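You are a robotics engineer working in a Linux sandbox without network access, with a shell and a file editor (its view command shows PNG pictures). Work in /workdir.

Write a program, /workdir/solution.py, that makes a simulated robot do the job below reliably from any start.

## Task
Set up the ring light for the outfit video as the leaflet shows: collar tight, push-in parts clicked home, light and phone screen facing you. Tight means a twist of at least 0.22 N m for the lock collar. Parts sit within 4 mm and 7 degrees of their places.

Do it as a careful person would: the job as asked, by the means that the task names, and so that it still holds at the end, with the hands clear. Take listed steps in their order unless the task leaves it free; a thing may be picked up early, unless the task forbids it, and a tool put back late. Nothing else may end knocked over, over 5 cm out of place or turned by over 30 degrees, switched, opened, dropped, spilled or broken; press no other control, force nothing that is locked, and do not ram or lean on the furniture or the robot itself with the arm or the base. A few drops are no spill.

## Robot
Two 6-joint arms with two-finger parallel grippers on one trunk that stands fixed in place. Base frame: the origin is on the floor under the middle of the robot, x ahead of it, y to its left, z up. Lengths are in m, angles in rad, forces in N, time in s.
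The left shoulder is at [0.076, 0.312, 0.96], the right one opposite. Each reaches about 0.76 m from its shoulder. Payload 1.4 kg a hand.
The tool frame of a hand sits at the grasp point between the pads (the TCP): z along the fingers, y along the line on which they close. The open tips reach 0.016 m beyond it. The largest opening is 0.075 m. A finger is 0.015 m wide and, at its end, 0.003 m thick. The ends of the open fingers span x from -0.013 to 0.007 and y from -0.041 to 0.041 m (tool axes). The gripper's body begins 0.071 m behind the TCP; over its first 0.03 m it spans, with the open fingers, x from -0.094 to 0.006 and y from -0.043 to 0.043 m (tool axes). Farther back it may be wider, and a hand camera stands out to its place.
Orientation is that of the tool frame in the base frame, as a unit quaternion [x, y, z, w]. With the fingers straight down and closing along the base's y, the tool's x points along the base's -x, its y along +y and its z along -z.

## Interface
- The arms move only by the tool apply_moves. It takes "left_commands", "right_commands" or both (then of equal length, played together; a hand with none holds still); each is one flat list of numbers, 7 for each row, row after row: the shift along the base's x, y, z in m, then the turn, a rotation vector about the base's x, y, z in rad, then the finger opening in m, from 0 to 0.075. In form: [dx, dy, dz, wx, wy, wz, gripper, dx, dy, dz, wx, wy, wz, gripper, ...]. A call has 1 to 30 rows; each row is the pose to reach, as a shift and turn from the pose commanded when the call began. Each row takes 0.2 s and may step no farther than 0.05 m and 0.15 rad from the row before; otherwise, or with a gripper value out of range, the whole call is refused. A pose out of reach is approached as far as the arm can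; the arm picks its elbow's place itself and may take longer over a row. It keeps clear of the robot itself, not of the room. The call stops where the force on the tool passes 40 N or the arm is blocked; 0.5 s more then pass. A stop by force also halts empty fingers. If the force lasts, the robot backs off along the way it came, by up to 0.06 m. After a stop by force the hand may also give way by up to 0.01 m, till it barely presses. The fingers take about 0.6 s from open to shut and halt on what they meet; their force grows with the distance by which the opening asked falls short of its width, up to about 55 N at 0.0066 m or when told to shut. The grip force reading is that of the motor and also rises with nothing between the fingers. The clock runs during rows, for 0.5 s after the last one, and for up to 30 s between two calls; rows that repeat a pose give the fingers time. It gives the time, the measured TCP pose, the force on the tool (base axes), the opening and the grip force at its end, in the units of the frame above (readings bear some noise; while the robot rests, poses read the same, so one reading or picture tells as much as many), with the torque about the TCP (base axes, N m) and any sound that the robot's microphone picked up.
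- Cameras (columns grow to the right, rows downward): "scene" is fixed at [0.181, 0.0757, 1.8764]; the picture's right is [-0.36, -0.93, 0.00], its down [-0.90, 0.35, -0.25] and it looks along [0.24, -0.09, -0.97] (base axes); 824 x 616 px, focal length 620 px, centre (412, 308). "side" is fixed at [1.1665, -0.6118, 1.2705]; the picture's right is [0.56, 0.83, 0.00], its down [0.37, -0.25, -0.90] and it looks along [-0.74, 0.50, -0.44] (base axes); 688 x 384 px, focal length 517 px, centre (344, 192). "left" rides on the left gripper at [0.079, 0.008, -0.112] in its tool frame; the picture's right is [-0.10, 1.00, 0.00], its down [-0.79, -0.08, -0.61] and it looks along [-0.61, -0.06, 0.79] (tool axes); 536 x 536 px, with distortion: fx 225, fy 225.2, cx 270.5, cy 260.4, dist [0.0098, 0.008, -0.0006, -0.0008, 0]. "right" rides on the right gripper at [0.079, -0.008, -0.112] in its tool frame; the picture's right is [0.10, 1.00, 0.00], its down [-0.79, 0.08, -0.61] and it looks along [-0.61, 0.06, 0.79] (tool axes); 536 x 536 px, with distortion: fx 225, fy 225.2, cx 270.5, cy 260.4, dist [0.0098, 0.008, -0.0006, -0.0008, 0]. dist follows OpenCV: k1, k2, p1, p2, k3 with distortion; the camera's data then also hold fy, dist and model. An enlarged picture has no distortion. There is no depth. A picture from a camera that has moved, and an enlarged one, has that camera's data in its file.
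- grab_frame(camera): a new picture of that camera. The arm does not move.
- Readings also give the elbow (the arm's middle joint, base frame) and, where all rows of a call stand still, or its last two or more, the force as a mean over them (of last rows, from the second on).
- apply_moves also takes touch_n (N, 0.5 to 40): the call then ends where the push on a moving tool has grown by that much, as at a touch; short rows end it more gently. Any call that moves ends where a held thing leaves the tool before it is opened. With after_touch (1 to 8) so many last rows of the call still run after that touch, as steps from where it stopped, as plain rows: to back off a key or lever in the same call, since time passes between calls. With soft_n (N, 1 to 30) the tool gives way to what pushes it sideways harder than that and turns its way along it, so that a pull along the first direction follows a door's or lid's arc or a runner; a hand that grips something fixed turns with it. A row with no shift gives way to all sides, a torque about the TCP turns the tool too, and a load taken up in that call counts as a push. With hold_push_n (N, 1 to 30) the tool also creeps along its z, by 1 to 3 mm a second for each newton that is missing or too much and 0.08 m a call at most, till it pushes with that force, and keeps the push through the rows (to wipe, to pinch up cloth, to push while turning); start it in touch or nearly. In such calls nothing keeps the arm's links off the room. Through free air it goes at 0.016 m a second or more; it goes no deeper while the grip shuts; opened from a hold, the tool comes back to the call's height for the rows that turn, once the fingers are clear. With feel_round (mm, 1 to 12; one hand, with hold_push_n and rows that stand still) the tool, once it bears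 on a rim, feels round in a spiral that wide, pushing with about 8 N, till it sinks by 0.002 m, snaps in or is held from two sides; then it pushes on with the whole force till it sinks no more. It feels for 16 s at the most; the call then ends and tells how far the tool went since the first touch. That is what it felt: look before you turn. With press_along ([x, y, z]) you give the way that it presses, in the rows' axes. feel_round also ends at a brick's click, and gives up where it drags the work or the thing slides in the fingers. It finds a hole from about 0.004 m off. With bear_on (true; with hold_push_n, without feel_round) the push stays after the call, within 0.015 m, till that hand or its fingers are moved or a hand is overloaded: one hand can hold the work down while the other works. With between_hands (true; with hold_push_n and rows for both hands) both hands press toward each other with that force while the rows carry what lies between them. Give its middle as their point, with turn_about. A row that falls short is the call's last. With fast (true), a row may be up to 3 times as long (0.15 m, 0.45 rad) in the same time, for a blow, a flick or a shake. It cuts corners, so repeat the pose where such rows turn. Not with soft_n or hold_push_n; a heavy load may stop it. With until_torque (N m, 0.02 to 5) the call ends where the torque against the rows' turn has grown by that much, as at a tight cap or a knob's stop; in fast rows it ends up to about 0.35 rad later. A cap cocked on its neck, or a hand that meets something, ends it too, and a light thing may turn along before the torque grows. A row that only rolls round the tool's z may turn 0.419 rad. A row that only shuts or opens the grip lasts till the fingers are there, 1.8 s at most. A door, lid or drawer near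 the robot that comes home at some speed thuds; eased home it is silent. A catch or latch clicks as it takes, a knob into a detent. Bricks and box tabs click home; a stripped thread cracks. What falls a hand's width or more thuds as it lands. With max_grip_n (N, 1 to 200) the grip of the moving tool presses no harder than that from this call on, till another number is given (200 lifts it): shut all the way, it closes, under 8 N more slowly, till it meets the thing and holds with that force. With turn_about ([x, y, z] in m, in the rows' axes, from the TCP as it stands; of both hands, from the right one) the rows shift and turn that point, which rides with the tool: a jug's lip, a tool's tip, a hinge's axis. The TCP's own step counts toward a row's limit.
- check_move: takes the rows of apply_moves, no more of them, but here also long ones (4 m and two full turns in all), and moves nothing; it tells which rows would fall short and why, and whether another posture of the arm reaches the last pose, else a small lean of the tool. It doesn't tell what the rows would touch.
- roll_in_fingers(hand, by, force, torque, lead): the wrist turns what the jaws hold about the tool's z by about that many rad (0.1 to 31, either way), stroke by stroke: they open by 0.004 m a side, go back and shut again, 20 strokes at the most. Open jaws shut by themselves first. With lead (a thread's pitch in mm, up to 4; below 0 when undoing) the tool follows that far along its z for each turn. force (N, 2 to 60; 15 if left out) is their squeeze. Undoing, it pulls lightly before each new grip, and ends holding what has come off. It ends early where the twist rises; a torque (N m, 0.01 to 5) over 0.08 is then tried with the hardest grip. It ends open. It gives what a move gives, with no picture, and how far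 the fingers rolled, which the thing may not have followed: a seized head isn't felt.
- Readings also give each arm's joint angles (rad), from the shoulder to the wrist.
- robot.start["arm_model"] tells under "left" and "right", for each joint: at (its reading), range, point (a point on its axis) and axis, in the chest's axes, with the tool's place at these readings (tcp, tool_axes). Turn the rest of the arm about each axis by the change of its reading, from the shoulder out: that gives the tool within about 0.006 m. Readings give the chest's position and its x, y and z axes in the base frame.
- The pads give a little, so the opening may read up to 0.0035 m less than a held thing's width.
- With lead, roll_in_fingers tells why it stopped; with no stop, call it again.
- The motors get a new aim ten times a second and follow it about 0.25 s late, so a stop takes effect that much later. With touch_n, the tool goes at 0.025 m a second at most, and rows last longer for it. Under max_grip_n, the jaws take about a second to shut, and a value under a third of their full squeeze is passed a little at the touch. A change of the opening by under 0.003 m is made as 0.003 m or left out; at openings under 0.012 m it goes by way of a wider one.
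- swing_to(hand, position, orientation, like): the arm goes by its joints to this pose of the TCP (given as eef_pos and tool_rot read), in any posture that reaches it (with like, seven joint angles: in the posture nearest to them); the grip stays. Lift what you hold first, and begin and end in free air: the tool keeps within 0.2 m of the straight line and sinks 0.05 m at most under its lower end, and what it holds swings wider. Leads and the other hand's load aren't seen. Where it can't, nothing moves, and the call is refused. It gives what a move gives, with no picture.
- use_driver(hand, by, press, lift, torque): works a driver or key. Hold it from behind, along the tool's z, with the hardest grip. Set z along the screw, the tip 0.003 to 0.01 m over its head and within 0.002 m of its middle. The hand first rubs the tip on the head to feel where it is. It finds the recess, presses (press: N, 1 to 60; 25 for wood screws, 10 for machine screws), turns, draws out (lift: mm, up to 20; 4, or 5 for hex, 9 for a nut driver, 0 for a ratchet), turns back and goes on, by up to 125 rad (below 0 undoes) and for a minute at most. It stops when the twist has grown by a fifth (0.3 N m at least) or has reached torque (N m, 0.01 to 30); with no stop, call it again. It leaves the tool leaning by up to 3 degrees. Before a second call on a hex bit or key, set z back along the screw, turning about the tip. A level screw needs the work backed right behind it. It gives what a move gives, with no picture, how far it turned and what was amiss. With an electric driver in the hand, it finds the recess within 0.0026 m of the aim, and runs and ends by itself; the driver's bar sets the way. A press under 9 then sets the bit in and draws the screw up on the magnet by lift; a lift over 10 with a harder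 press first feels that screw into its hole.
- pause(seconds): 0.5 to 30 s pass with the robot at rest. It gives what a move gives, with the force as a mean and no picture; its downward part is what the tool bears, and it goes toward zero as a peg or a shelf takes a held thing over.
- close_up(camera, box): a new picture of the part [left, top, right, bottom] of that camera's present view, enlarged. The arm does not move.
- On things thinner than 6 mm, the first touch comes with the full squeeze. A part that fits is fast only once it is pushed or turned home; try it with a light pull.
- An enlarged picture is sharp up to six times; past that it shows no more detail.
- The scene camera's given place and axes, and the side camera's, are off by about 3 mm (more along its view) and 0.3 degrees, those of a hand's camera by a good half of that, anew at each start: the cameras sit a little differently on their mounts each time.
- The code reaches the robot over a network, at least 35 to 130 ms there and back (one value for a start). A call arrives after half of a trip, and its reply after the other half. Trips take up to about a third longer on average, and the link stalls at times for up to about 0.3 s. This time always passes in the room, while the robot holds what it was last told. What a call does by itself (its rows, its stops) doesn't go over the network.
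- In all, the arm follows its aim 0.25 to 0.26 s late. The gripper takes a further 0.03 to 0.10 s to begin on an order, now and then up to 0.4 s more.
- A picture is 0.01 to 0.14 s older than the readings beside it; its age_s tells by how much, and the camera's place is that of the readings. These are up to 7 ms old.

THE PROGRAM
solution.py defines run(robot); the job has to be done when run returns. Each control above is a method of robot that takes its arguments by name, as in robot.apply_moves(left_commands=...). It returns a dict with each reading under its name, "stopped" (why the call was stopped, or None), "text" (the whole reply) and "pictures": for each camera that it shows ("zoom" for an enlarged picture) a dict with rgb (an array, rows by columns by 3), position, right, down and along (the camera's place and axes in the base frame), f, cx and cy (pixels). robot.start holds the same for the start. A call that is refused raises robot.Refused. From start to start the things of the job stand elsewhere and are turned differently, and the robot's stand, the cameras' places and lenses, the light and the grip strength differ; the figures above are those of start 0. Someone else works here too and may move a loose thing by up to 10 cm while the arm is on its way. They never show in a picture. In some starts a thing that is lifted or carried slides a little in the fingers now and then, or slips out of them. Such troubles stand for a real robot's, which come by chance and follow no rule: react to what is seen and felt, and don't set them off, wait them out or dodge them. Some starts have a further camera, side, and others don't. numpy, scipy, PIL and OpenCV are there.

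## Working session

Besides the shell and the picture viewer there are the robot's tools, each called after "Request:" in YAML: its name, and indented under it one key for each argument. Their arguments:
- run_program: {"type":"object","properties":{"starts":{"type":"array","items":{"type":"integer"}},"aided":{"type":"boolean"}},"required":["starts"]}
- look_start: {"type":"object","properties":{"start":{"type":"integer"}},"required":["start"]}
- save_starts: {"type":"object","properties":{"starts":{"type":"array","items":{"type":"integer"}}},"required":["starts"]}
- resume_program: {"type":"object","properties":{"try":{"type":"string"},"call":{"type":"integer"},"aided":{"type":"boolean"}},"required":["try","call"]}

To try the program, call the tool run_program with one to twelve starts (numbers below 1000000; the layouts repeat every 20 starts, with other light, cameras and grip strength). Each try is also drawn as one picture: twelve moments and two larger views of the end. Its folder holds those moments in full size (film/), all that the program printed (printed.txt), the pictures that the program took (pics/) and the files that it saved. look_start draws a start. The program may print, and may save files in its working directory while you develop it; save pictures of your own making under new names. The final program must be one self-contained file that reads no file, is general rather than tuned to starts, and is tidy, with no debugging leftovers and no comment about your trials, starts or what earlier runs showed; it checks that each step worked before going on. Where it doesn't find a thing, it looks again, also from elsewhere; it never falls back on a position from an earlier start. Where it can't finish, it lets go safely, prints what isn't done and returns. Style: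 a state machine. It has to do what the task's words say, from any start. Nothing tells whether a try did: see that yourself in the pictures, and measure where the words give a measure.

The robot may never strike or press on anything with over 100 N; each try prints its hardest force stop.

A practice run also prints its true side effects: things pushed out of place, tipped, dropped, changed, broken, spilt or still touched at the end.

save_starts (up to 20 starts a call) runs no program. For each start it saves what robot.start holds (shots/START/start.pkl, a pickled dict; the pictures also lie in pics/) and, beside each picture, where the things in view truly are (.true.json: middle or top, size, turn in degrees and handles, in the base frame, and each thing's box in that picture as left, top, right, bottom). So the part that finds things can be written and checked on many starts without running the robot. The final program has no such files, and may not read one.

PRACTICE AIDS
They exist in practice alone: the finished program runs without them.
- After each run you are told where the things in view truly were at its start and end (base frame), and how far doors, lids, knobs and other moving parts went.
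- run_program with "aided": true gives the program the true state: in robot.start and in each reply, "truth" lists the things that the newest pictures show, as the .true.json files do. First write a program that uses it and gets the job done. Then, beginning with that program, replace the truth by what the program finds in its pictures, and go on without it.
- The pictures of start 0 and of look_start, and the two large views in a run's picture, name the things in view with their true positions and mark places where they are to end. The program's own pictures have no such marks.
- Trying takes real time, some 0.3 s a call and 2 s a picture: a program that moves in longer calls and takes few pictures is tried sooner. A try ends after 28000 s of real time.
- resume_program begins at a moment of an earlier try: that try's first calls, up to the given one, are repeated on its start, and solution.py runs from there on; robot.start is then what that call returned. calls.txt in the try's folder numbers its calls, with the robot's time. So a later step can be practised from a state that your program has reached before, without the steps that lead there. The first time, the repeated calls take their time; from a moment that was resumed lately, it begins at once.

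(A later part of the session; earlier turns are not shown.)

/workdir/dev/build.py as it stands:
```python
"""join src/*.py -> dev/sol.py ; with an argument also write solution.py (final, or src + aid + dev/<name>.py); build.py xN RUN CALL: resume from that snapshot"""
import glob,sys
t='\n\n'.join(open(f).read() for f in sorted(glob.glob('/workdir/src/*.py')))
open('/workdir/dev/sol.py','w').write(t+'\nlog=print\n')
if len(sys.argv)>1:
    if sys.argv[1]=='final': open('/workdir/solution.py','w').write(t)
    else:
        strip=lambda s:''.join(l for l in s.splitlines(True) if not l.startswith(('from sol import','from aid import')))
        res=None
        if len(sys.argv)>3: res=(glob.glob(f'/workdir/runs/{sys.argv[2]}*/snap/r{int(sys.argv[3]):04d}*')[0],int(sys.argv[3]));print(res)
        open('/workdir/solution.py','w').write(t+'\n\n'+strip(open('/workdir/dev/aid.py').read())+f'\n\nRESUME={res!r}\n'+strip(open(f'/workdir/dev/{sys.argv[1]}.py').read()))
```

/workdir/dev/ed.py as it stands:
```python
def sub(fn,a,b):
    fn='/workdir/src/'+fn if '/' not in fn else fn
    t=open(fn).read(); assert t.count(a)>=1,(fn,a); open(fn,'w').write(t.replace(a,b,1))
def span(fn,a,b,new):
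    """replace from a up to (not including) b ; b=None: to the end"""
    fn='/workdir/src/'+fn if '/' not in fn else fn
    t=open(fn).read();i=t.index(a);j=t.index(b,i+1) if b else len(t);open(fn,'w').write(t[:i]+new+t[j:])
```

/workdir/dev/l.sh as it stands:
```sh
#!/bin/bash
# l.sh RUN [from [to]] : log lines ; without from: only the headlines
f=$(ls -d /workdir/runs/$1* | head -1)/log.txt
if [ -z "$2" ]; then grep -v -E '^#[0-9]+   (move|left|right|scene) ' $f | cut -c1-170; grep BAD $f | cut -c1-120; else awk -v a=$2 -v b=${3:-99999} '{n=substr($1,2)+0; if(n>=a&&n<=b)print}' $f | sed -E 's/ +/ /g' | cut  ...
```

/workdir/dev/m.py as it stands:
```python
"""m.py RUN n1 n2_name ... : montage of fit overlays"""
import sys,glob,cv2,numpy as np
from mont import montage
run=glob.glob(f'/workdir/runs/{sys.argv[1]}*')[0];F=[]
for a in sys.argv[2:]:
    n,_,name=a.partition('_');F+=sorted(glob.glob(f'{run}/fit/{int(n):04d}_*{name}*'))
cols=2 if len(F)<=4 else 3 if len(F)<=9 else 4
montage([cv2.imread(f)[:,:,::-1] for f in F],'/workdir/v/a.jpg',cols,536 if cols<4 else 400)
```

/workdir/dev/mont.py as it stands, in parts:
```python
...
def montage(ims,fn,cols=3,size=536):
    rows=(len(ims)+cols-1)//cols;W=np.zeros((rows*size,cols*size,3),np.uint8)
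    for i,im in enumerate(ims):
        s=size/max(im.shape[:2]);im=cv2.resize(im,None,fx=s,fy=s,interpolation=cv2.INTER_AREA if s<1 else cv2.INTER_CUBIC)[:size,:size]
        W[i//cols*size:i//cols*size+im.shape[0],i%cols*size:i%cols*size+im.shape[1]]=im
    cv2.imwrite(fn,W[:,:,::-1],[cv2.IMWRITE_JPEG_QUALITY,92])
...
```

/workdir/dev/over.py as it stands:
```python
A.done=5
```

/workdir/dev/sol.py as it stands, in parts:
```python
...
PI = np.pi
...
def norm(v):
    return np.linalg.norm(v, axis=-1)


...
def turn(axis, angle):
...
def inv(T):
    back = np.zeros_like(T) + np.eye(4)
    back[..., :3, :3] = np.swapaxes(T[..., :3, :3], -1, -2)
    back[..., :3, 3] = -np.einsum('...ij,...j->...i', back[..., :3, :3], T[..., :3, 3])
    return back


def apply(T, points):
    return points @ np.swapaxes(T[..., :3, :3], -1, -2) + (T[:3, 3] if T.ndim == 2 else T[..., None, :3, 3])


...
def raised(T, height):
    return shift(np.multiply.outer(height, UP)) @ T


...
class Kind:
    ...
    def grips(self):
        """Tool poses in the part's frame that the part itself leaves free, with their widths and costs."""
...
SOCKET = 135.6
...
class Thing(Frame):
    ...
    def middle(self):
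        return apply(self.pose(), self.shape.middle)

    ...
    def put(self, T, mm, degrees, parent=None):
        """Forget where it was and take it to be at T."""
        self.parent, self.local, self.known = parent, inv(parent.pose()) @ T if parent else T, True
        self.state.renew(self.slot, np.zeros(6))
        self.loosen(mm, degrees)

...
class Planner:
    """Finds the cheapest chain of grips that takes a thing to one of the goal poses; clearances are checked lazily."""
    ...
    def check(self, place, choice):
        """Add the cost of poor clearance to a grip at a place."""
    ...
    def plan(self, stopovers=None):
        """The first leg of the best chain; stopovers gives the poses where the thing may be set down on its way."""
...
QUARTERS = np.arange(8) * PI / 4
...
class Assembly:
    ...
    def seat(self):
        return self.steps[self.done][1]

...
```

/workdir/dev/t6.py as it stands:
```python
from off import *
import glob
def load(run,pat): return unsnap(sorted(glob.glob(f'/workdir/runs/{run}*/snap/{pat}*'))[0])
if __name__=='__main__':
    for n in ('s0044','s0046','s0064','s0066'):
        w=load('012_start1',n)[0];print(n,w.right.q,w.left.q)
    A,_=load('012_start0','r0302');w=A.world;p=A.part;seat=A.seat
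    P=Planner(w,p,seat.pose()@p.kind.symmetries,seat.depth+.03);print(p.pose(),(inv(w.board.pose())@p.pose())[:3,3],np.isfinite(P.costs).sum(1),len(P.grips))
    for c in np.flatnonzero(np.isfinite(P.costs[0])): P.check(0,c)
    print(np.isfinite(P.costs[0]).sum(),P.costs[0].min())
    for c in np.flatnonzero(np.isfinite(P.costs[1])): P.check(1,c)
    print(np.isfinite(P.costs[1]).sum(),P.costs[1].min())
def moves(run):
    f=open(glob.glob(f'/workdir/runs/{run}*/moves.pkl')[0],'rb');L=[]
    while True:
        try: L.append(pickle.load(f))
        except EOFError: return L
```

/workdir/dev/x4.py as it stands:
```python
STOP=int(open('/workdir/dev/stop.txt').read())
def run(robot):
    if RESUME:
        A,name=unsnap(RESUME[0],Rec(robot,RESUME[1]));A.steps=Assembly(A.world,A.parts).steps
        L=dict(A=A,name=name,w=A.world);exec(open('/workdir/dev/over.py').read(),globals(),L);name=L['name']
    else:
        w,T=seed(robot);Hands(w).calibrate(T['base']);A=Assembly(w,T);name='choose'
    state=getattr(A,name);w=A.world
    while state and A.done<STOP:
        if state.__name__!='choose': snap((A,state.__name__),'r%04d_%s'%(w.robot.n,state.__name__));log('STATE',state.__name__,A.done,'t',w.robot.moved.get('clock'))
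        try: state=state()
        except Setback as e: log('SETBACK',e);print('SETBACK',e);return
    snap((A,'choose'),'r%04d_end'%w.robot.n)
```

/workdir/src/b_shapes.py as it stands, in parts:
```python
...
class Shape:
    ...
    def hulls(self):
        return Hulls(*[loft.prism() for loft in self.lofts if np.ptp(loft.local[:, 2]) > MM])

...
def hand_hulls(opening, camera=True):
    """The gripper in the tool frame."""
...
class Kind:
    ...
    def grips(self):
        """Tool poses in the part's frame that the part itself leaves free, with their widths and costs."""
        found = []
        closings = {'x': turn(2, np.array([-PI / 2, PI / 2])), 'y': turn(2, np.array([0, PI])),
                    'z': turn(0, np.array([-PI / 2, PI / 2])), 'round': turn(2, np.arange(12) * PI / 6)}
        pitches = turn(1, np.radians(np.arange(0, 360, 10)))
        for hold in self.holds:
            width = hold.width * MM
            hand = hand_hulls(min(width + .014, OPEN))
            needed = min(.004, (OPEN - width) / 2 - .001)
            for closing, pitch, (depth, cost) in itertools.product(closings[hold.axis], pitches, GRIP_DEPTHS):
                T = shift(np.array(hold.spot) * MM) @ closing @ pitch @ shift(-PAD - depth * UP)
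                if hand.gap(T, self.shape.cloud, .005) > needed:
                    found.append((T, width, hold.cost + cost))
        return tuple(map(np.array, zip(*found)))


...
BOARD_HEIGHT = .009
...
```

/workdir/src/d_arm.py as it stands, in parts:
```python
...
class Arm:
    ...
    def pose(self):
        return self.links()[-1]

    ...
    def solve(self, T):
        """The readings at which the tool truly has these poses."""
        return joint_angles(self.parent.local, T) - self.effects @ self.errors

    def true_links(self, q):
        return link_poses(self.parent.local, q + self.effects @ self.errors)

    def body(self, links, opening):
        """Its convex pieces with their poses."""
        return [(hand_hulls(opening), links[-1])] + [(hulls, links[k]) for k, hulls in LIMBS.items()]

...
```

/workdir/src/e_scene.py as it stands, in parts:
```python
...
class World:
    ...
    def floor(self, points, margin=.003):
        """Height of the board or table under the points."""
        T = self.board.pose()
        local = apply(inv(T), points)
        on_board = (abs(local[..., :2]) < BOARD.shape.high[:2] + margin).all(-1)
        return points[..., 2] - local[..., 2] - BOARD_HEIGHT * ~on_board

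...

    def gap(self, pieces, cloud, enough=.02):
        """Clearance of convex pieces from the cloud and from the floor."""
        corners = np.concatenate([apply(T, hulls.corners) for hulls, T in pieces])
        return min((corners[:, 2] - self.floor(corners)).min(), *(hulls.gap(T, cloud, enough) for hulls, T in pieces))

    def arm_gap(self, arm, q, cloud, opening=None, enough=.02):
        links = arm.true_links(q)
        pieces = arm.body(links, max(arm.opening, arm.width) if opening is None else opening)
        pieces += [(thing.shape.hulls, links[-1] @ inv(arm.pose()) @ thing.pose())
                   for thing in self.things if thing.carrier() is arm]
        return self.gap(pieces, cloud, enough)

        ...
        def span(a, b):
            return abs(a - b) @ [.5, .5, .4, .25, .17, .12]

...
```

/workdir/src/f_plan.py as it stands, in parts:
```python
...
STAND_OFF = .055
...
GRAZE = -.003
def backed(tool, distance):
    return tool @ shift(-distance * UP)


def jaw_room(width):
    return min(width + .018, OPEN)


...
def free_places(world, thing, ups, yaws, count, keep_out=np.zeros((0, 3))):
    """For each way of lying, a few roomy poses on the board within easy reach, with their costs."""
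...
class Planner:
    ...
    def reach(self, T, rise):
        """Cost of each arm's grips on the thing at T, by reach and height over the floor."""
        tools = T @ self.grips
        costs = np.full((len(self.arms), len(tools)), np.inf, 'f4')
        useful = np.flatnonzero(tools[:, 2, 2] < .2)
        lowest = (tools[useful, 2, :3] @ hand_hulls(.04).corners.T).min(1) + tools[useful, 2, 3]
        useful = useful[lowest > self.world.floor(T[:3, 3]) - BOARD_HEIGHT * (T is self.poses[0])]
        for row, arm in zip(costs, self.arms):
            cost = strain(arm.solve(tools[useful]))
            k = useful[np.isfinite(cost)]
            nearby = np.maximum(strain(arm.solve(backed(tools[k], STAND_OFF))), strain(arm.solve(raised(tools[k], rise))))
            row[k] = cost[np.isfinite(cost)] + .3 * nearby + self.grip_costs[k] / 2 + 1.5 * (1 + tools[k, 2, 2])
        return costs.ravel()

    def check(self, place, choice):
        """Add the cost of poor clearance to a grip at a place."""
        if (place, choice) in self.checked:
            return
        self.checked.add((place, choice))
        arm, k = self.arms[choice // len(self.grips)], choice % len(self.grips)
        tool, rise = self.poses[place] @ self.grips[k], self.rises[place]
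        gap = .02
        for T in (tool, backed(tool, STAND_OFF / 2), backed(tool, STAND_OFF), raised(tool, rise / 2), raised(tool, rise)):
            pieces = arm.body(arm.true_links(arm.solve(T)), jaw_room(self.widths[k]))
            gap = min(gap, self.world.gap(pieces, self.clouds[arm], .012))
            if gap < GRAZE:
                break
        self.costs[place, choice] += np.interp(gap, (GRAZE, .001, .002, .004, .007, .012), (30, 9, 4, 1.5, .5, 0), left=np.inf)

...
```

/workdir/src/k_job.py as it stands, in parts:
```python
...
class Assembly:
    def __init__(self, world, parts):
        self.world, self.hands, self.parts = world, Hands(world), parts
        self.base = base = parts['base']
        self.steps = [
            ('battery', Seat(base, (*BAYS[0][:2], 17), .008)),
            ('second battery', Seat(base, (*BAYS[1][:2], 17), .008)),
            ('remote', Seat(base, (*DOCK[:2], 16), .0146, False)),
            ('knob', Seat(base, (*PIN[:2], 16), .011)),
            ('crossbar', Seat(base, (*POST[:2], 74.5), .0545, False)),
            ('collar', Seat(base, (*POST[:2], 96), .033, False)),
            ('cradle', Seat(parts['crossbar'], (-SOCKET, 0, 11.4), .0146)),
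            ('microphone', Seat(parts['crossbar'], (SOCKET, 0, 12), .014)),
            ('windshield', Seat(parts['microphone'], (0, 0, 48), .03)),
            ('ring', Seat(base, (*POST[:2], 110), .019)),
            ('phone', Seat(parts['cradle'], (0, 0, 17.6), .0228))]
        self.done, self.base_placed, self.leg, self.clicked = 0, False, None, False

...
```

```bash
cd /workdir/dev; ./l.sh 019 593 | cut -c1-150 | grep -v scene; python m.py 019 599_cradle 605_cradle 614_cradle 622_cradle 628_cradle 628_crossbar
```

```text
#593 move right 8 line screw_down at [ 467. -149. 883.] short [ 0.5 -0.2 1.9] 0.5deg F [ 0. -0. -1.] w55.8
#593 STATE fetch 6 t 885.1
#593 PLAN cradle left legs 1 price 1.6 w 0.0277 tilt 29 -> 30 cpu0.0
#594 move right 23 travel park at [ 235. -466. 1120.] short [ 0.8 -1.2 -2.5] 0.5deg F [ 2. -0. 2.] w55.8
#595 move left 17 travel grip at [463. 217. 834.] short [-1. 0.7 3.4] 0.8deg F [ 1. -1. 2.] w45.2
#596 left cradle ok q0.68 s2 n459 moved [-1. -4.5 -3.7] 1.2deg err [ 4.3 4.4 -2.7] cpu0.3
#597 move left 4 line grip at [477. 214. 809.] short [ 0.8 -1. -0.5] 0.6deg F [-3. 1. 1.] w45.2
#598 left cradle ok q0.68 s1 n462 moved [-0.3 -1.3 0.6] 0.6deg err [ 4. 3.7 -2.4] cpu0.3
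#599 move left 5 line grip at [486. 210. 789.] short [ 1.7 -0.3 -0.2] 0.3deg F [-5. 1. 1.] w45.2
#600 move left 2 settle grip at [492. 211. 790.] short [-3. 0.4 -1.2] 0.7deg F [-2. 0. 1.] w45.2
#601 move left 2 settle grip at [485. 213. 786.] short [ 3.8 -1.1 3.3] 0.6deg F [ 1. -0. 1.] w45.2
#602 move left 2 settle grip at [491. 212. 792.] short [-1.9 1.4 -2.5] 0.2deg F [ 1. -0. -2.] w45.2
#604 move left 6 line take at [491. 211. 824.] short [-1.5 -0.8 1.1] 0.2deg F [ 0. -0. -2.] w27.1
#605 left cradle ok q0.65 s1 n446 moved [-0.9 -0.1 1.3] 0.7deg err [ 3.1 3.3 -0.8] cpu0.3
#605 STATE insert 6 t 904.5
#606 move left 19 travel line_up at [478. -12. 923.] short [ 1.3 1.9 -0.8] 0.2deg F [-6. 5. -2.] w27.1
#607 left crossbar ok q0.73 s1 n390 moved [ 1.2 0.5 -1.2] 0.2deg err [1.7 1.4 0.2] cpu0.1
#607 left cradle ok q0.66 s0 n449 moved [-0.1 -0.1 0.1] 0.2deg err [ 1.4 2.2 -2.1] cpu0.2
#608 move left 6 line line_up at [478. -11. 903.] short [ 0.8 -1.2 -0.2] 0.3deg F [ 1. -1. 1.] w27.1
#609 move left 2 settle line_up at [480. -12. 902.] short [-0.2 0.9 0.9] 0.1deg F [-3. 4. -1.] w27.1
#610 left crossbar ok q0.69 s1 n456 moved [ 1.2 0.2 -1. ] 0.1deg err [1.9 1.4 0.1] cpu0.1
#610 left cradle ok q0.64 s0 n455 moved [ 0.2 -0. -0.1] 0.3deg err [ 1.2 1.2 -1.6] cpu0.3
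#612 move left 4 line line_up at [478. -12. 895.] short [-0.4 -2.1 1.9] 0.2deg F [1. 0. 1.] w27.1
#613 move left 2 settle line_up at [481. -12. 898.] short [-2. -0.3 -1.3] 0.4deg F [-5. 4. -2.] w27.1
#614 left crossbar ok q0.72 s1 n447 moved [-0.7 -0.3 -1.1] 0.1deg err [ 1.2 1.1 -0.1] cpu0.1
#614 left cradle ok q0.65 s0 n462 moved [ 0.1 -0. -0. ] 0.1deg err [ 1.3 1.8 -2. ] cpu0.3
#616 move left 2 settle line_up at [479. -10. 893.] short [ 2. -0.9 2.3] 0.7deg F [1. 0. 1.] w27.1
#617 move left 2 settle line_up at [482. -16. 900.] short [-2.8 3.5 -5.1] 1.0deg F [-2. 3. -2.] w27.1
#618 move left 2 settle line_up at [478. -11. 893.] short [ 1.3 -1.2 1.8] 0.5deg F [ 3. -2. -0.] w27.1
#619 move left 8 line insert at [479. -13. 881.] short [-1.4 1.9 -3.3] 0.6deg F [-0. -1. 1.] w27.1
#620 move left 4 push insert at [479. -13. 877.] short [0.2 0.4 0.7] 0.2deg F [-0. 1. 8.] w27.1 push [-0. -0. -7.]
#621 move left 3 push insert at [479. -13. 880.] short [-0.2 0. -1.6] 0.2deg F [-0. 2. -2.] w27.1 push [-0. -0. -1.]
#622 left crossbar ok q0.75 s0 n308 moved [-0.3 -0.1 0.5] 0.2deg err [ 1.3 1.1 -0. ] cpu0.1
#622 left cradle ok q0.67 s0 n434 moved [-0.1 -0.1 0.1] 0.6deg err [ 0.7 1.4 -1.9] cpu0.2
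#622 HEIGHT [-0.23 -0.68 1.54 -4.07 4.53 8. ]
#623 move left 4 push insert at [477. -13. 874.] short [2.3 1. 4.5] 0.6deg F [-2. 2. 14.] w27.1 push [ -0. -0. -14.]
#624 move left 4 push insert at [477. -13. 873.] short [ 1.1 -1.3 5. ] 0.8deg F [-1. 1. 15.] w27.1 push [ -0. -0. -20.]
#625 move left 3 push insert at [481. -13. 880.] short [-1.9 -0.4 -3. ] 0.6deg F [ 1. -1. -0.] w27.1 push [-0. -0. -1.]
#627 move left 8 line let_go at [455. -12. 926.] short [-1. 1.5 0.6] 0.6deg F [ 0. -1. -1.] w44.9
#627 STATE inspect 6 t 932.2
#628 left crossbar ok q0.72 s0 n376 moved [ 0.1 -0.1 -0.1] 0.1deg err [ 1.3 1.1 -0. ] cpu0.1
#628 left cradle ok q0.64 s1 n456 moved [-0.5 -0. -1.5] 1.0deg err [ 1.7 1.2 -1.4] cpu0.2
#628 SEATED cradle False [-134.5 0.43 12.38] tilt [0.02 0.02 1. ]
#628 SETBACK no fingertip reaches the cradle
```

View /workdir/v/a.jpg

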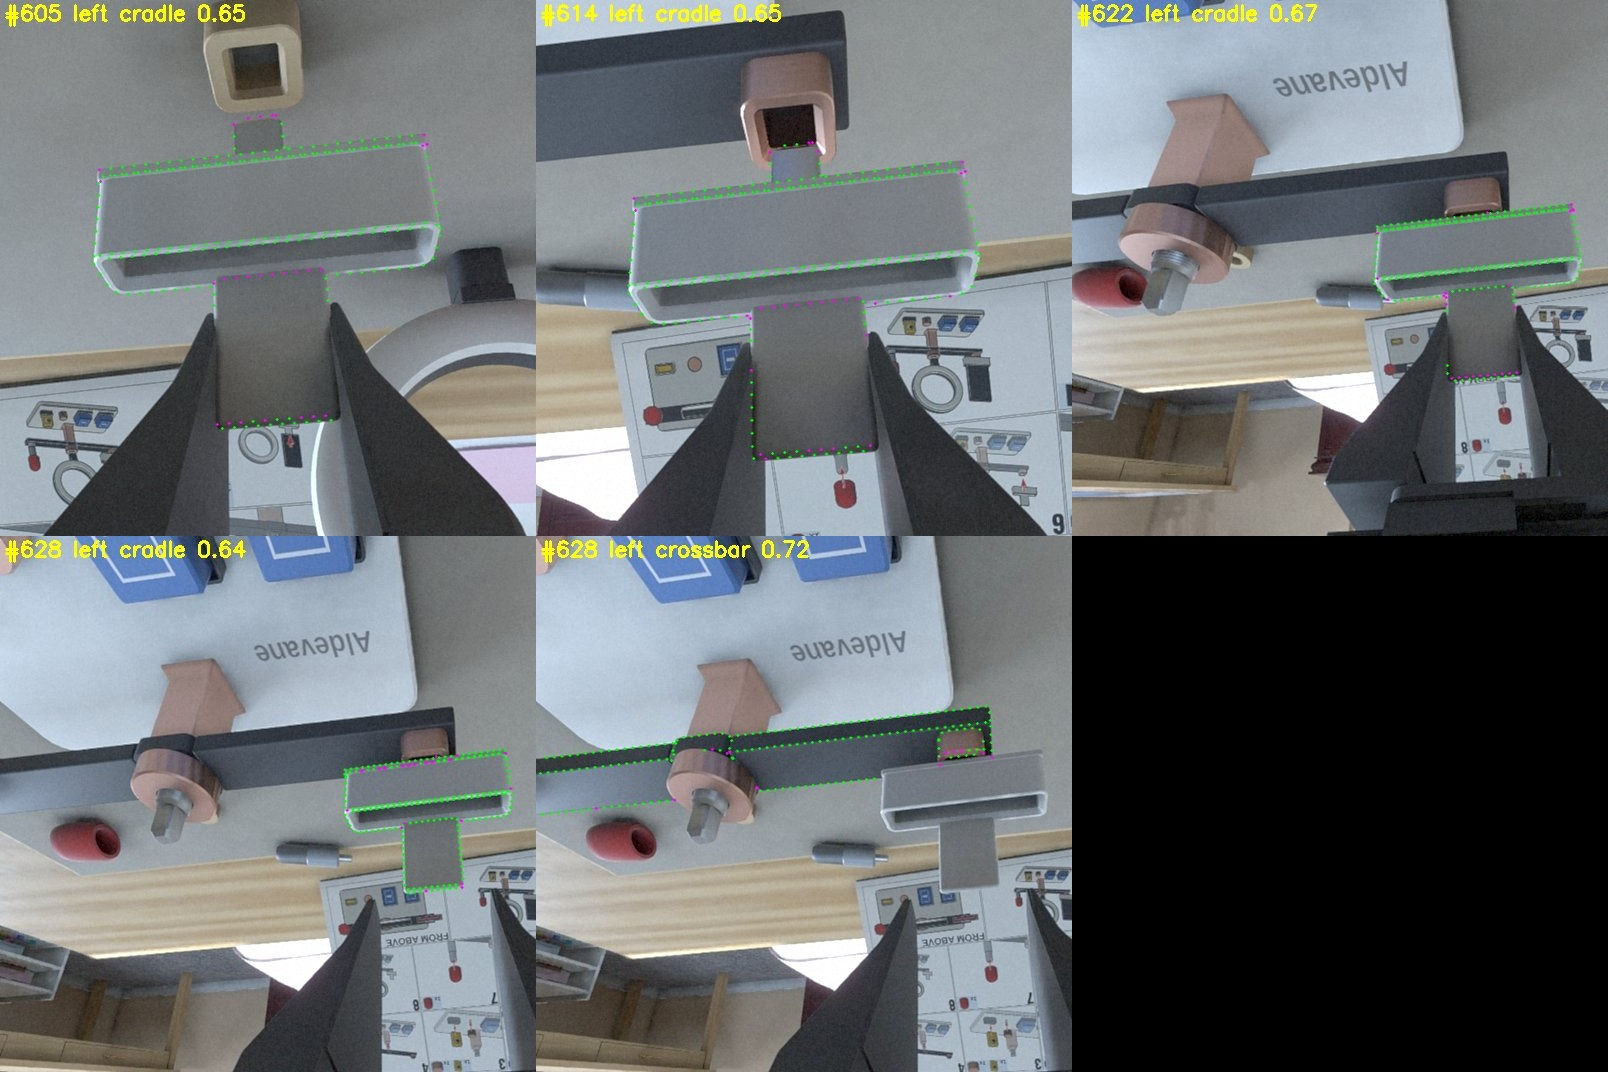

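```bash
cd /workdir; ls -t v | head -40 | tr '\n' ' '; ls -d runs/00[2-6]*; ls v/*leaf* 2>/dev/null
```

```text
a.jpg b.jpg c.jpg m4.jpg m3.jpg m2.jpg m1.jpg m0.jpg runs/002_start0
runs/003_start1
runs/004_start0
runs/005_start0
runs/005_start1
runs/005_start13
runs/005_start18
runs/006_start0
runs/006_start15
runs/006_start6
```

```bash
cd /workdir/dev; cat > t7.py <<'E'
import glob,json,cv2,numpy as np
run=glob.glob('/workdir/runs/002*')[0]
F=sorted(glob.glob(run+'/pics/*.png'));print(len(F),[f.split('/')[-1] for f in F][:40])
from mont import montage
montage([cv2.imread(f)[:,:,::-1] for f in F if 'zoom' in f][:16],'/workdir/v/a.jpg',4,300)
E
python t7.py
```

```text
15 ['000_left.png', '000_right.png', '000_scene.png', '000_side.png', '001_zoom.png', '002_zoom.png', '003_zoom.png', '004_zoom.png', '005_zoom.png', '006_zoom.png', '007_zoom.png', '008_zoom.png', '009_zoom.png', '010_zoom.png', '011_zoom.png']
```

View /workdir/v/a.jpg

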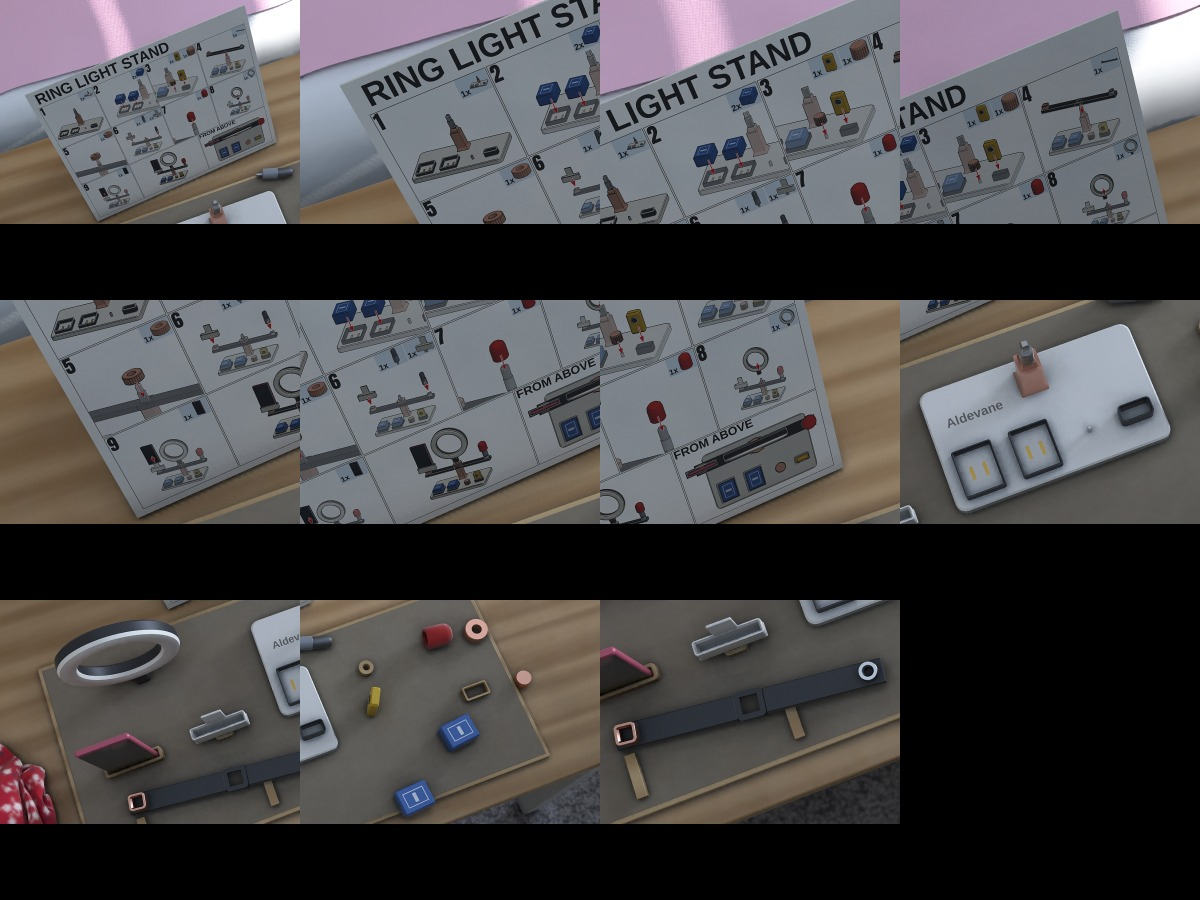

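```bash
cd /workdir/dev; python - <<'E'
from ed import *
sub('k_job.py',"(-SOCKET, 0, 11.4), .0146)","(-SOCKET, 0, 12.4), .0136, False)")
E
echo "" > over.py; python build.py x4 019 627
```

```text
('/workdir/runs/019_start0/snap/r0627_inspect.pkl', 627)
```

Request:
resume_program:
  try: "019_start0"
  call: 627
  aided: true

```text
start 0: the program ran to its end; ended at 932 s after 1 calls; force stops 0; side effects: none; picture: runs/020_start0/film.png
truly, at the start (base frame, m): light stand base middle [0.545, 0.0, 0.793], turned -90.0 degrees; shutter remote middle [0.517, -0.205, 0.755], turned 151.0 degrees; crossbar middle [0.411, 0.218, 0.749], turned -97.0 degrees; phone middle [0.485, 0.345, 0.8], turned -90.0 degrees; battery pack middle [0.351, -0.205, 0.742], turned -176.0 degrees; battery pack middle [0.424, -0.313, 0.742], turned 6.0 degrees; dimmer knob middle [0.473, -0.453, 0.729], turned 111.0 degrees; lock collar middle [0.576, -0.414, 0.737], turned 168.0 degrees; ring light middle [0.605, 0.3, 0.82], turned -90.0 degrees; phone cradle middle [0.486, 0.215, 0.768], turned -90.0 degrees; microphone middle [0.654, -0.147, 0.74], turned -107.0 degrees; microphone windshield middle [0.587, -0.35, 0.747], turned -20.0 degrees; floral shorts middle [0.459, 0.569, 0.754], its own corners (two of the hem, then the upper outer ends) [[0.449, 0.523, 0.721], [0.578, 0.532, 0.721], [0.578, 0.636, 0.725], [0.429, 0.662, 0.722]], the middle of its top edge [0.535, 0.589, 0.721], 18% lying open
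truly, at the end (base frame, m): light stand base middle [0.424, -0.148, 0.793], turned -91.0 degrees; shutter remote middle [0.386, -0.244, 0.771], turned -92.0 degrees; crossbar middle [0.468, -0.149, 0.817], turned -91.0 degrees; phone middle [0.481, 0.339, 0.8], turned -90.0 degrees; battery pack middle [0.39, -0.055, 0.759], turned -92.0 degrees; battery pack middle [0.389, -0.123, 0.759], turned 89.0 degrees; dimmer knob middle [0.387, -0.189, 0.755], turned 136.0 degrees; lock collar middle [0.469, -0.149, 0.824], turned -144.0 degrees; ring light middle [0.601, 0.293, 0.82], turned -90.0 degrees; phone cradle middle [0.472, -0.014, 0.856], turned -90.0 degrees; microphone middle [0.652, -0.155, 0.74], turned -17.0 degrees; microphone windshield middle [0.584, -0.356, 0.747], turned -7.0 degrees; beige felt board middle [0.499, -0.007, 0.731], turned -90.0 degrees; leaflet middle [0.805, 0.034, 0.853], turned -85.0 degrees
SETBACK no grip reaches the microphone
```

```bash
cd /workdir/dev; ./l.sh 020 | cut -c1-140
```

```text
#627 STATE inspect 6 t 932.2
#628 SEATED cradle False [-134.56    0.31   12.42] tilt [0.02 0.01 1.  ]
#628 STATE fetch 7 t 932.2
#628 PLAN microphone none cpu0.1
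#628 SETBACK no grip reaches the microphone
```

```bash
cd /workdir/dev
cat > t8.py <<'E'
from t6 import *
A,_=load('020','r0628');w=A.world;p=A.part;seat=A.seat
P=Planner(w,p,seat.pose()@p.kind.symmetries,seat.depth+.03);print(p.pose(),(inv(w.board.pose())@p.pose())[:3,3],np.isfinite(P.costs).sum(1),len(P.grips))
print([norm(p.middle()[:2]-a.shoulder[:2]) for a in w.arms])
for c in np.flatnonzero(np.isfinite(P.costs[0])):
    c0=P.costs[0,c];P.check(0,c);T=p.pose()@P.grips[c%len(P.grips)]
    if c0<8: print(c//len(P.grips),'%.1f %.1f'%(c0,P.costs[0,c]),T[:3,2],T[:3,1],T[:3,3]*1e3)
E
python t8.py | head -40
```

```text
[[-0.02 -0.96 -0.26  0.66]
 [-0.06  0.26 -0.96 -0.11]
 [ 1.   -0.   -0.06  0.74]
 [ 0.    0.    0.    1.  ]] [0.11 0.16 0.01] [ 13 535 492 535 492 535 492 535 492 535 492 535 492 535 492 535 492 535 492 535 492 535 492 535 492] 2592
[np.float64(0.7432044052659776), np.float64(0.6136954006316869)]
1 1.3 inf [ 0.52  0.69 -0.51] [-0.83  0.26 -0.5 ] [ 649.71 -151.43  745.31]
1 1.0 inf [ 0.55  0.56 -0.62] [-0.83  0.26 -0.5 ] [ 649.32 -150.18  746.6 ]
1 0.9 inf [ 0.56  0.41 -0.72] [-0.83  0.26 -0.5 ] [ 649.09 -148.74  747.72]
1 0.8 inf [ 0.56  0.25 -0.79] [-0.83  0.26 -0.5 ] [ 649.05 -147.14  748.61]
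1 0.7 inf [ 0.53  0.09 -0.84] [-0.83  0.26 -0.5 ] [ 649.18 -145.42  749.27]
1 5.2 inf [ 0.5  -0.08 -0.86] [-0.83  0.26 -0.5 ] [ 649.49 -143.65  749.67]
1 3.2 inf [ 0.53  0.09 -0.84] [ 0.83 -0.26  0.5 ] [ 649.53 -143.5   749.69]
1 2.6 inf [ 0.56  0.25 -0.79] [ 0.83 -0.26  0.5 ] [ 649.2  -145.27  749.32]
1 0.9 inf [ 0.56  0.25 -0.79] [-0.83  0.26 -0.5 ] [ 642.75 -170.25  747.19]
1 0.8 inf [ 0.53  0.09 -0.84] [-0.83  0.26 -0.5 ] [ 642.88 -168.54  747.85]
1 1.6 inf [ 0.5  -0.08 -0.86] [-0.83  0.26 -0.5 ] [ 643.19 -166.77  748.25]
1 2.7 inf [ 0.53  0.09 -0.84] [ 0.83 -0.26  0.5 ] [ 643.23 -166.61  748.27]
1 2.3 inf [ 0.56  0.25 -0.79] [ 0.83 -0.26  0.5 ] [ 642.9  -168.38  747.9 ]
```

```bash
cd /workdir/dev; python - <<'E'
from ed import *
sub('b_shapes.py',"'round': turn(2, np.arange(12) * PI / 6)}","'round': turn(2, np.arange(24) * PI / 12)}")
span('e_scene.py',"    def gap(self, pieces","    def arm_gap",'''    def floor_gap(self, pieces):
        corners = np.concatenate([apply(T, hulls.corners) for hulls, T in pieces])
        return (corners[:, 2] - self.floor(corners)).min()

    def gap(self, pieces, cloud, enough=.02):
        """Clearance of convex pieces from the cloud and from the floor."""
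        return min(self.floor_gap(pieces), *(hulls.gap(T, cloud, enough) for hulls, T in pieces))

''')
span('f_plan.py',"        gap = .02\n","        self.costs[place, choice] +=",'''        gap = self.world.floor_gap([(hand_hulls(self.widths[k]), tool)])
        for T in (tool, backed(tool, STAND_OFF / 2), backed(tool, STAND_OFF), raised(tool, rise / 2), raised(tool, rise)):
            if gap < GRAZE:
                break
            pieces = arm.body(arm.true_links(arm.solve(T)), jaw_room(self.widths[k]))
            gap = min(gap, self.world.floor_gap(pieces) + .005, *(hulls.gap(at, self.clouds[arm], .012) for hulls, at in pieces))
''')
sub('f_plan.py',"hand_hulls(.04).corners.T).min(1)","hand_hulls(self.widths.min()).corners.T).min(1)")
sub('f_plan.py',"useful[lowest > self.world.floor(T[:3, 3]) - BOARD_HEIGHT * (T is self.poses[0])]","useful[lowest > self.world.floor(T[:3, 3]) + GRAZE - BOARD_HEIGHT * (T is self.poses[0])]")
E
python build.py; cat > t8.py <<'E'
from t6 import *
A,_=load('020','r0628');w=A.world
for n in (7,8):
    A.done=n;p=A.part;seat=A.seat
    if n==8: A.parts['microphone'].put(A.steps[7][1].pose(),1,1)
    t=time.process_time();P=Planner(w,p,seat.pose()@p.kind.symmetries,seat.depth+.03);print(time.process_time()-t,np.isfinite(P.costs).sum(1)[:3],len(P.grips))
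    leg=P.plan(lambda: free_places(w,p,p.kind.rests,QUARTERS,3));print([(P.costs[a,k],P.costs[b,k]) for a,k,b in P.chain]);print((p.pose()@leg.grip)[:3])
E
OMP_NUM_THREADS=1 python t8.py | head -40
```

```text
0.672959688 [ 229 1041 1041] 5184
PLAN microphone right legs 1 price 16.3 w 0.022 tilt 20 -> 80 cpu0.5
[(np.float64(14.482131004333496), np.float64(1.846908688545227))]
[[ 0.21  0.93  0.31  0.65]
 [ 0.95 -0.27  0.15 -0.14]
 [ 0.23  0.26 -0.94  0.75]]
0.29379195299999994 [196 487 487] 2592
PLAN windshield right legs 1 price 3.2 w 0.036000000000000004 tilt 25 -> 70 cpu0.2
[(np.float32(1.9464715), np.float32(1.3015909))]
[[ 0.01  0.96  0.28  0.58]
 [ 0.94 -0.1   0.31 -0.35]
 [ 0.33  0.26 -0.91  0.76]]
```

```bash
cd /workdir/dev; python build.py x4 019 627
```

```text
('/workdir/runs/019_start0/snap/r0627_inspect.pkl', 627)
```

Request:
resume_program:
  try: "019_start0"
  call: 627
  aided: true

```text
start 0: the program ran to its end; ended at 1072 s after 99 calls; force stops 0; side effects: none; picture: runs/021_start0/film.png
truly, at the start (base frame, m): light stand base middle [0.545, 0.0, 0.793], turned -90.0 degrees; shutter remote middle [0.517, -0.205, 0.755], turned 151.0 degrees; crossbar middle [0.411, 0.218, 0.749], turned -97.0 degrees; phone middle [0.485, 0.345, 0.8], turned -90.0 degrees; battery pack middle [0.351, -0.205, 0.742], turned -176.0 degrees; battery pack middle [0.424, -0.313, 0.742], turned 6.0 degrees; dimmer knob middle [0.473, -0.453, 0.729], turned 111.0 degrees; lock collar middle [0.576, -0.414, 0.737], turned 168.0 degrees; ring light middle [0.605, 0.3, 0.82], turned -90.0 degrees; phone cradle middle [0.486, 0.215, 0.768], turned -90.0 degrees; microphone middle [0.654, -0.147, 0.74], turned -107.0 degrees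; microphone windshield middle [0.587, -0.35, 0.747], turned -20.0 degrees; floral shorts middle [0.459, 0.569, 0.754], its own corners (two of the hem, then the upper outer ends) [[0.449, 0.523, 0.721], [0.578, 0.532, 0.721], [0.578, 0.636, 0.725], [0.429, 0.662, 0.722]], the middle of its top edge [0.535, 0.589, 0.721], 18% lying open
truly, at the end (base frame, m): light stand base middle [0.424, -0.148, 0.793], turned -91.0 degrees; shutter remote middle [0.386, -0.244, 0.771], turned -92.0 degrees; crossbar middle [0.468, -0.149, 0.817], turned -91.0 degrees; phone middle [0.481, 0.339, 0.8], turned -90.0 degrees; battery pack middle [0.39, -0.055, 0.759], turned -92.0 degrees; battery pack middle [0.389, -0.123, 0.759], turned 89.0 degrees; dimmer knob middle [0.387, -0.189, 0.755], turned 136.0 degrees; lock collar middle [0.469, -0.149, 0.824], turned -144.0 degrees; ring light middle [0.601, 0.293, 0.82], turned -90.0 degrees; phone cradle middle [0.472, -0.014, 0.856], turned -90.0 degrees; microphone middle [0.465, -0.284, 0.855], turned 112.0 degrees; microphone windshield middle [0.463, -0.284, 0.884], turned 157.0 degrees; beige felt board middle [0.499, -0.007, 0.731], turned -90.0 degrees; floral shorts middle [0.459, 0.569, 0.754], its own corners (two of the hem, then the upper outer ends) [[0.449, 0.523, 0.721], [0.578, 0.532, 0.721], [0.578, 0.636, 0.725], [0.429, 0.662, 0.722]], the middle of its top edge [0.535, 0.589, 0.721], 18% lying open
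SETBACK no grip reaches the ring
```

```bash
cd /workdir/dev; ./l.sh 021 | cut -c1-140
```

```text
#627 STATE inspect 6 t 932.2
#628 SEATED cradle False [-134.84   -1.08   12.36] tilt [0.04 0.01 1.  ]
#628 STATE fetch 7 t 932.2
#628 PLAN microphone right legs 1 price 16.3 w 0.022 tilt 20 -> 80 cpu0.5
#640 STATE insert 7 t 953.1
#658 HEIGHT [-1.04  0.49  1.38 -8.77 39.08 29.18]
#663 STATE inspect 7 t 984.1
#664 SEATED microphone False [134.86  -2.34  13.72] tilt [ 0.04 -0.01  1.  ]
#679 PRESSED False
#679 STATE fetch 8 t 1006.6
#679 PLAN windshield right legs 1 price 3.2 w 0.036000000000000004 tilt 25 -> 69 cpu0.2
#690 STATE insert 8 t 1023.2
#708 HEIGHT [-0.14  0.61 -0.33  6.77 12.32 11.08]
#712 STATE inspect 8 t 1054.0
#713 SEATED windshield False [ 0.58  1.43 48.38] tilt [ 0. -0.  1.]
#724 SAYS ['heard: snap']
#726 PRESSED True
#726 STATE fetch 9 t 1072.0
#726 PLAN ring none cpu0.1
#726 SETBACK no grip reaches the ring
```

```bash
cd /workdir/dev; ./l.sh 021 629 | grep -E 'move|SAYS|HEI' | grep -v moved | cut -c1-170 | sed 's/ move right//' | awk '{n=substr($1,2)+0} (n>=633&&n<=639)||(n>=653&&n<=662)||(n>=671&&n<=679)||(n>=704&&n<=711)||n>=720'; python m.py 021 640_micro 649_micro 664_micro 690_wind 699_wind 713_wind
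```

```text
#634 5 line grip at [ 654. -148. 751.] short [-3.3 -0.9 -1. ] 0.6deg F [-5. -2. 2.] w39.9
#635 2 settle grip at [ 653. -148. 750.] short [-2.1 -0.5 -0.4] 0.7deg F [12. 2. -2.] w39.9
#636 2 settle grip at [ 647. -149. 751.] short [ 4. 0.6 -1.1] 1.1deg F [-8. -3. 0.] w39.9
#637 2 settle grip at [ 647. -150. 748.] short [4.6 1.2 1.9] 1.1deg F [-2. -0. 1.] w39.9
#639 6 line take at [ 644. -151. 776.] short [2.2 0.3 7.8] 0.7deg F [-1. 0. -2.] w20.8
#653 2 settle line_up at [ 455. -278. 871.] short [ 1.3 1.2 -1.9] 1.7deg F [-0. -1. 0.] w20.8
#654 2 settle line_up at [ 454. -278. 871.] short [ 1.3 1.3 -2. ] 1.6deg F [-1. -1. -0.] w20.8
#655 9 line insert at [ 454. -278. 858.] short [ 0.1 0. -6.3] 0.6deg F [1. 1. 1.] w20.8
#656 4 push insert at [ 454. -276. 854.] short [ 0.8 -1.4 -1.9] 1.5deg F [ 1. -1. 6.] w20.8 push [-0. -0. -7.]
#657 3 push insert at [ 454. -276. 856.] short [ 0.5 -0.7 0.2] 1.0deg F [ 3. -0. -3.] w20.8 push [-0. -0. -1.]
#658 HEIGHT [-1.04 0.49 1.38 -8.77 39.08 29.18]
#659 4 push insert at [ 453. -277. 851.] short [3.5 0.7 1.8] 1.5deg F [ 2. 1. 10.] w20.8 push [ -0. -0. -14.]
#660 4 push insert at [ 454. -276. 851.] short [ 2.5 -0.1 1.8] 1.9deg F [-1. -1. 12.] w20.8 push [ -0. -0. -15.]
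#661 3 push insert at [ 455. -276. 855.] short [ 1. 0.6 -1.9] 0.9deg F [1. 1. 1.] w20.8 push [-0. -0. -1.]
#671 2 settle press at [ 466. -283. 928.] short [ -3.3 -0.9 -10.6] 0.5deg F [ 6. -1. 2.] w0.0
#672 2 settle press at [ 467. -283. 927.] short [-3.7 -0.9 -9.3] 0.5deg F [ 3. -0. 2.] w0.0
#673 9 line press at [ 466. -283. 918.] short [ -3.1 -0.5 -10.5] 0.5deg F [ 3. -0. 2.] w0.0
#674 4 push press at [ 462. -283. 912.] short [ 4.2 -0.2 4. ] 2.2deg F [-4. -1. -1.] w0.0 push [-0. -0. -7.]
#675 4 push press at [ 460. -283. 910.] short [5.9 0.7 6.1] 2.8deg F [-1. 0. 8.] w0.0 push [ -0. -0. -14.]
#676 4 push press at [ 455. -283. 908.] short [11.8 0.9 8.3] 4.4deg F [-0. 0. 12.] w0.0 push [ -0. -0. -20.]
#677 4 push press at [ 454. -283. 907.] short [12.5 0.1 9.5] 4.6deg F [-0. 0. 18.] w0.0 push [ -0. -0. -26.]
#678 3 push press at [ 458. -283. 912.] short [ 7.5 -0.5 3.5] 2.9deg F [-3. 1. -3.] w0.0 push [-0. -0. -1.]
#679 6 line press at [ 460. -283. 962.] short [ -1.9 -0.1 -13.3] 0.3deg F [-3. -0. -1.] w0.0
#704 2 settle line_up at [ 460. -285. 921.] short [-0.1 0.1 -1.1] 0.6deg F [0. 0. 0.] w35.3
#705 14 line insert at [ 459. -284. 890.] short [ 0.4 -0.3 -3.4] 0.5deg F [ 1. -0. 2.] w35.3
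#706 4 push insert at [ 457. -284. 886.] short [ 2.1 -0.2 1.1] 0.9deg F [1. 0. 8.] w35.3 push [-0. -0. -7.]
#707 3 push insert at [ 458. -283. 887.] short [ 1.7 -0.4 0.8] 0.7deg F [1. 1. 1.] w35.3 push [-0. -0. -1.]
#708 HEIGHT [-0.14 0.61 -0.33 6.77 12.32 11.08]
#709 4 push insert at [ 448. -285. 877.] short [12. 1.3 9.6] 3.8deg F [ 1. -1. 10.] w34.7 push [ -0. -0. -12.]
#710 3 push insert at [ 454. -283. 883.] short [ 5.3 -0.7 3.7] 1.9deg F [-3. -0. 0.] w34.3 push [-0. -0. -1.]
#720 2 settle press at [ 461. -282. 933.] short [ 1.6 -0.2 -1. ] 0.4deg F [ 1. 0. -1.] w0.7
#721 2 settle press at [ 465. -283. 933.] short [-2.7 1. -1. ] 0.7deg F [3. 0. 2.] w0.7
#722 6 line press at [ 463. -283. 924.] short [-0.3 -0.3 -2.2] 0.3deg F [0. 0. 3.] w0.7
#723 4 push press at [ 461. -283. 923.] short [ 1.9 -0. 1.1] 0.7deg F [-2. 0. 8.] w0.7 push [-0. -0. -7.]
#724 SAYS ['heard: snap']
#724 4 push press at [ 458. -284. 920.] short [5.2 0.3 4.1] 1.2deg F [ 1. -0. 11.] w0.7 push [ -0. -0. -14.]
#725 3 push press at [ 463. -283. 924.] short [-0.3 -0.4 -0.5] 0.3deg F [0. 1. 0.] w0.7 push [-0. -0. -1.]
#726 6 line press at [ 462. -283. 956.] short [ 1. -0.3 3.1] 0.5deg F [-3. 0. -1.] w0.7
```

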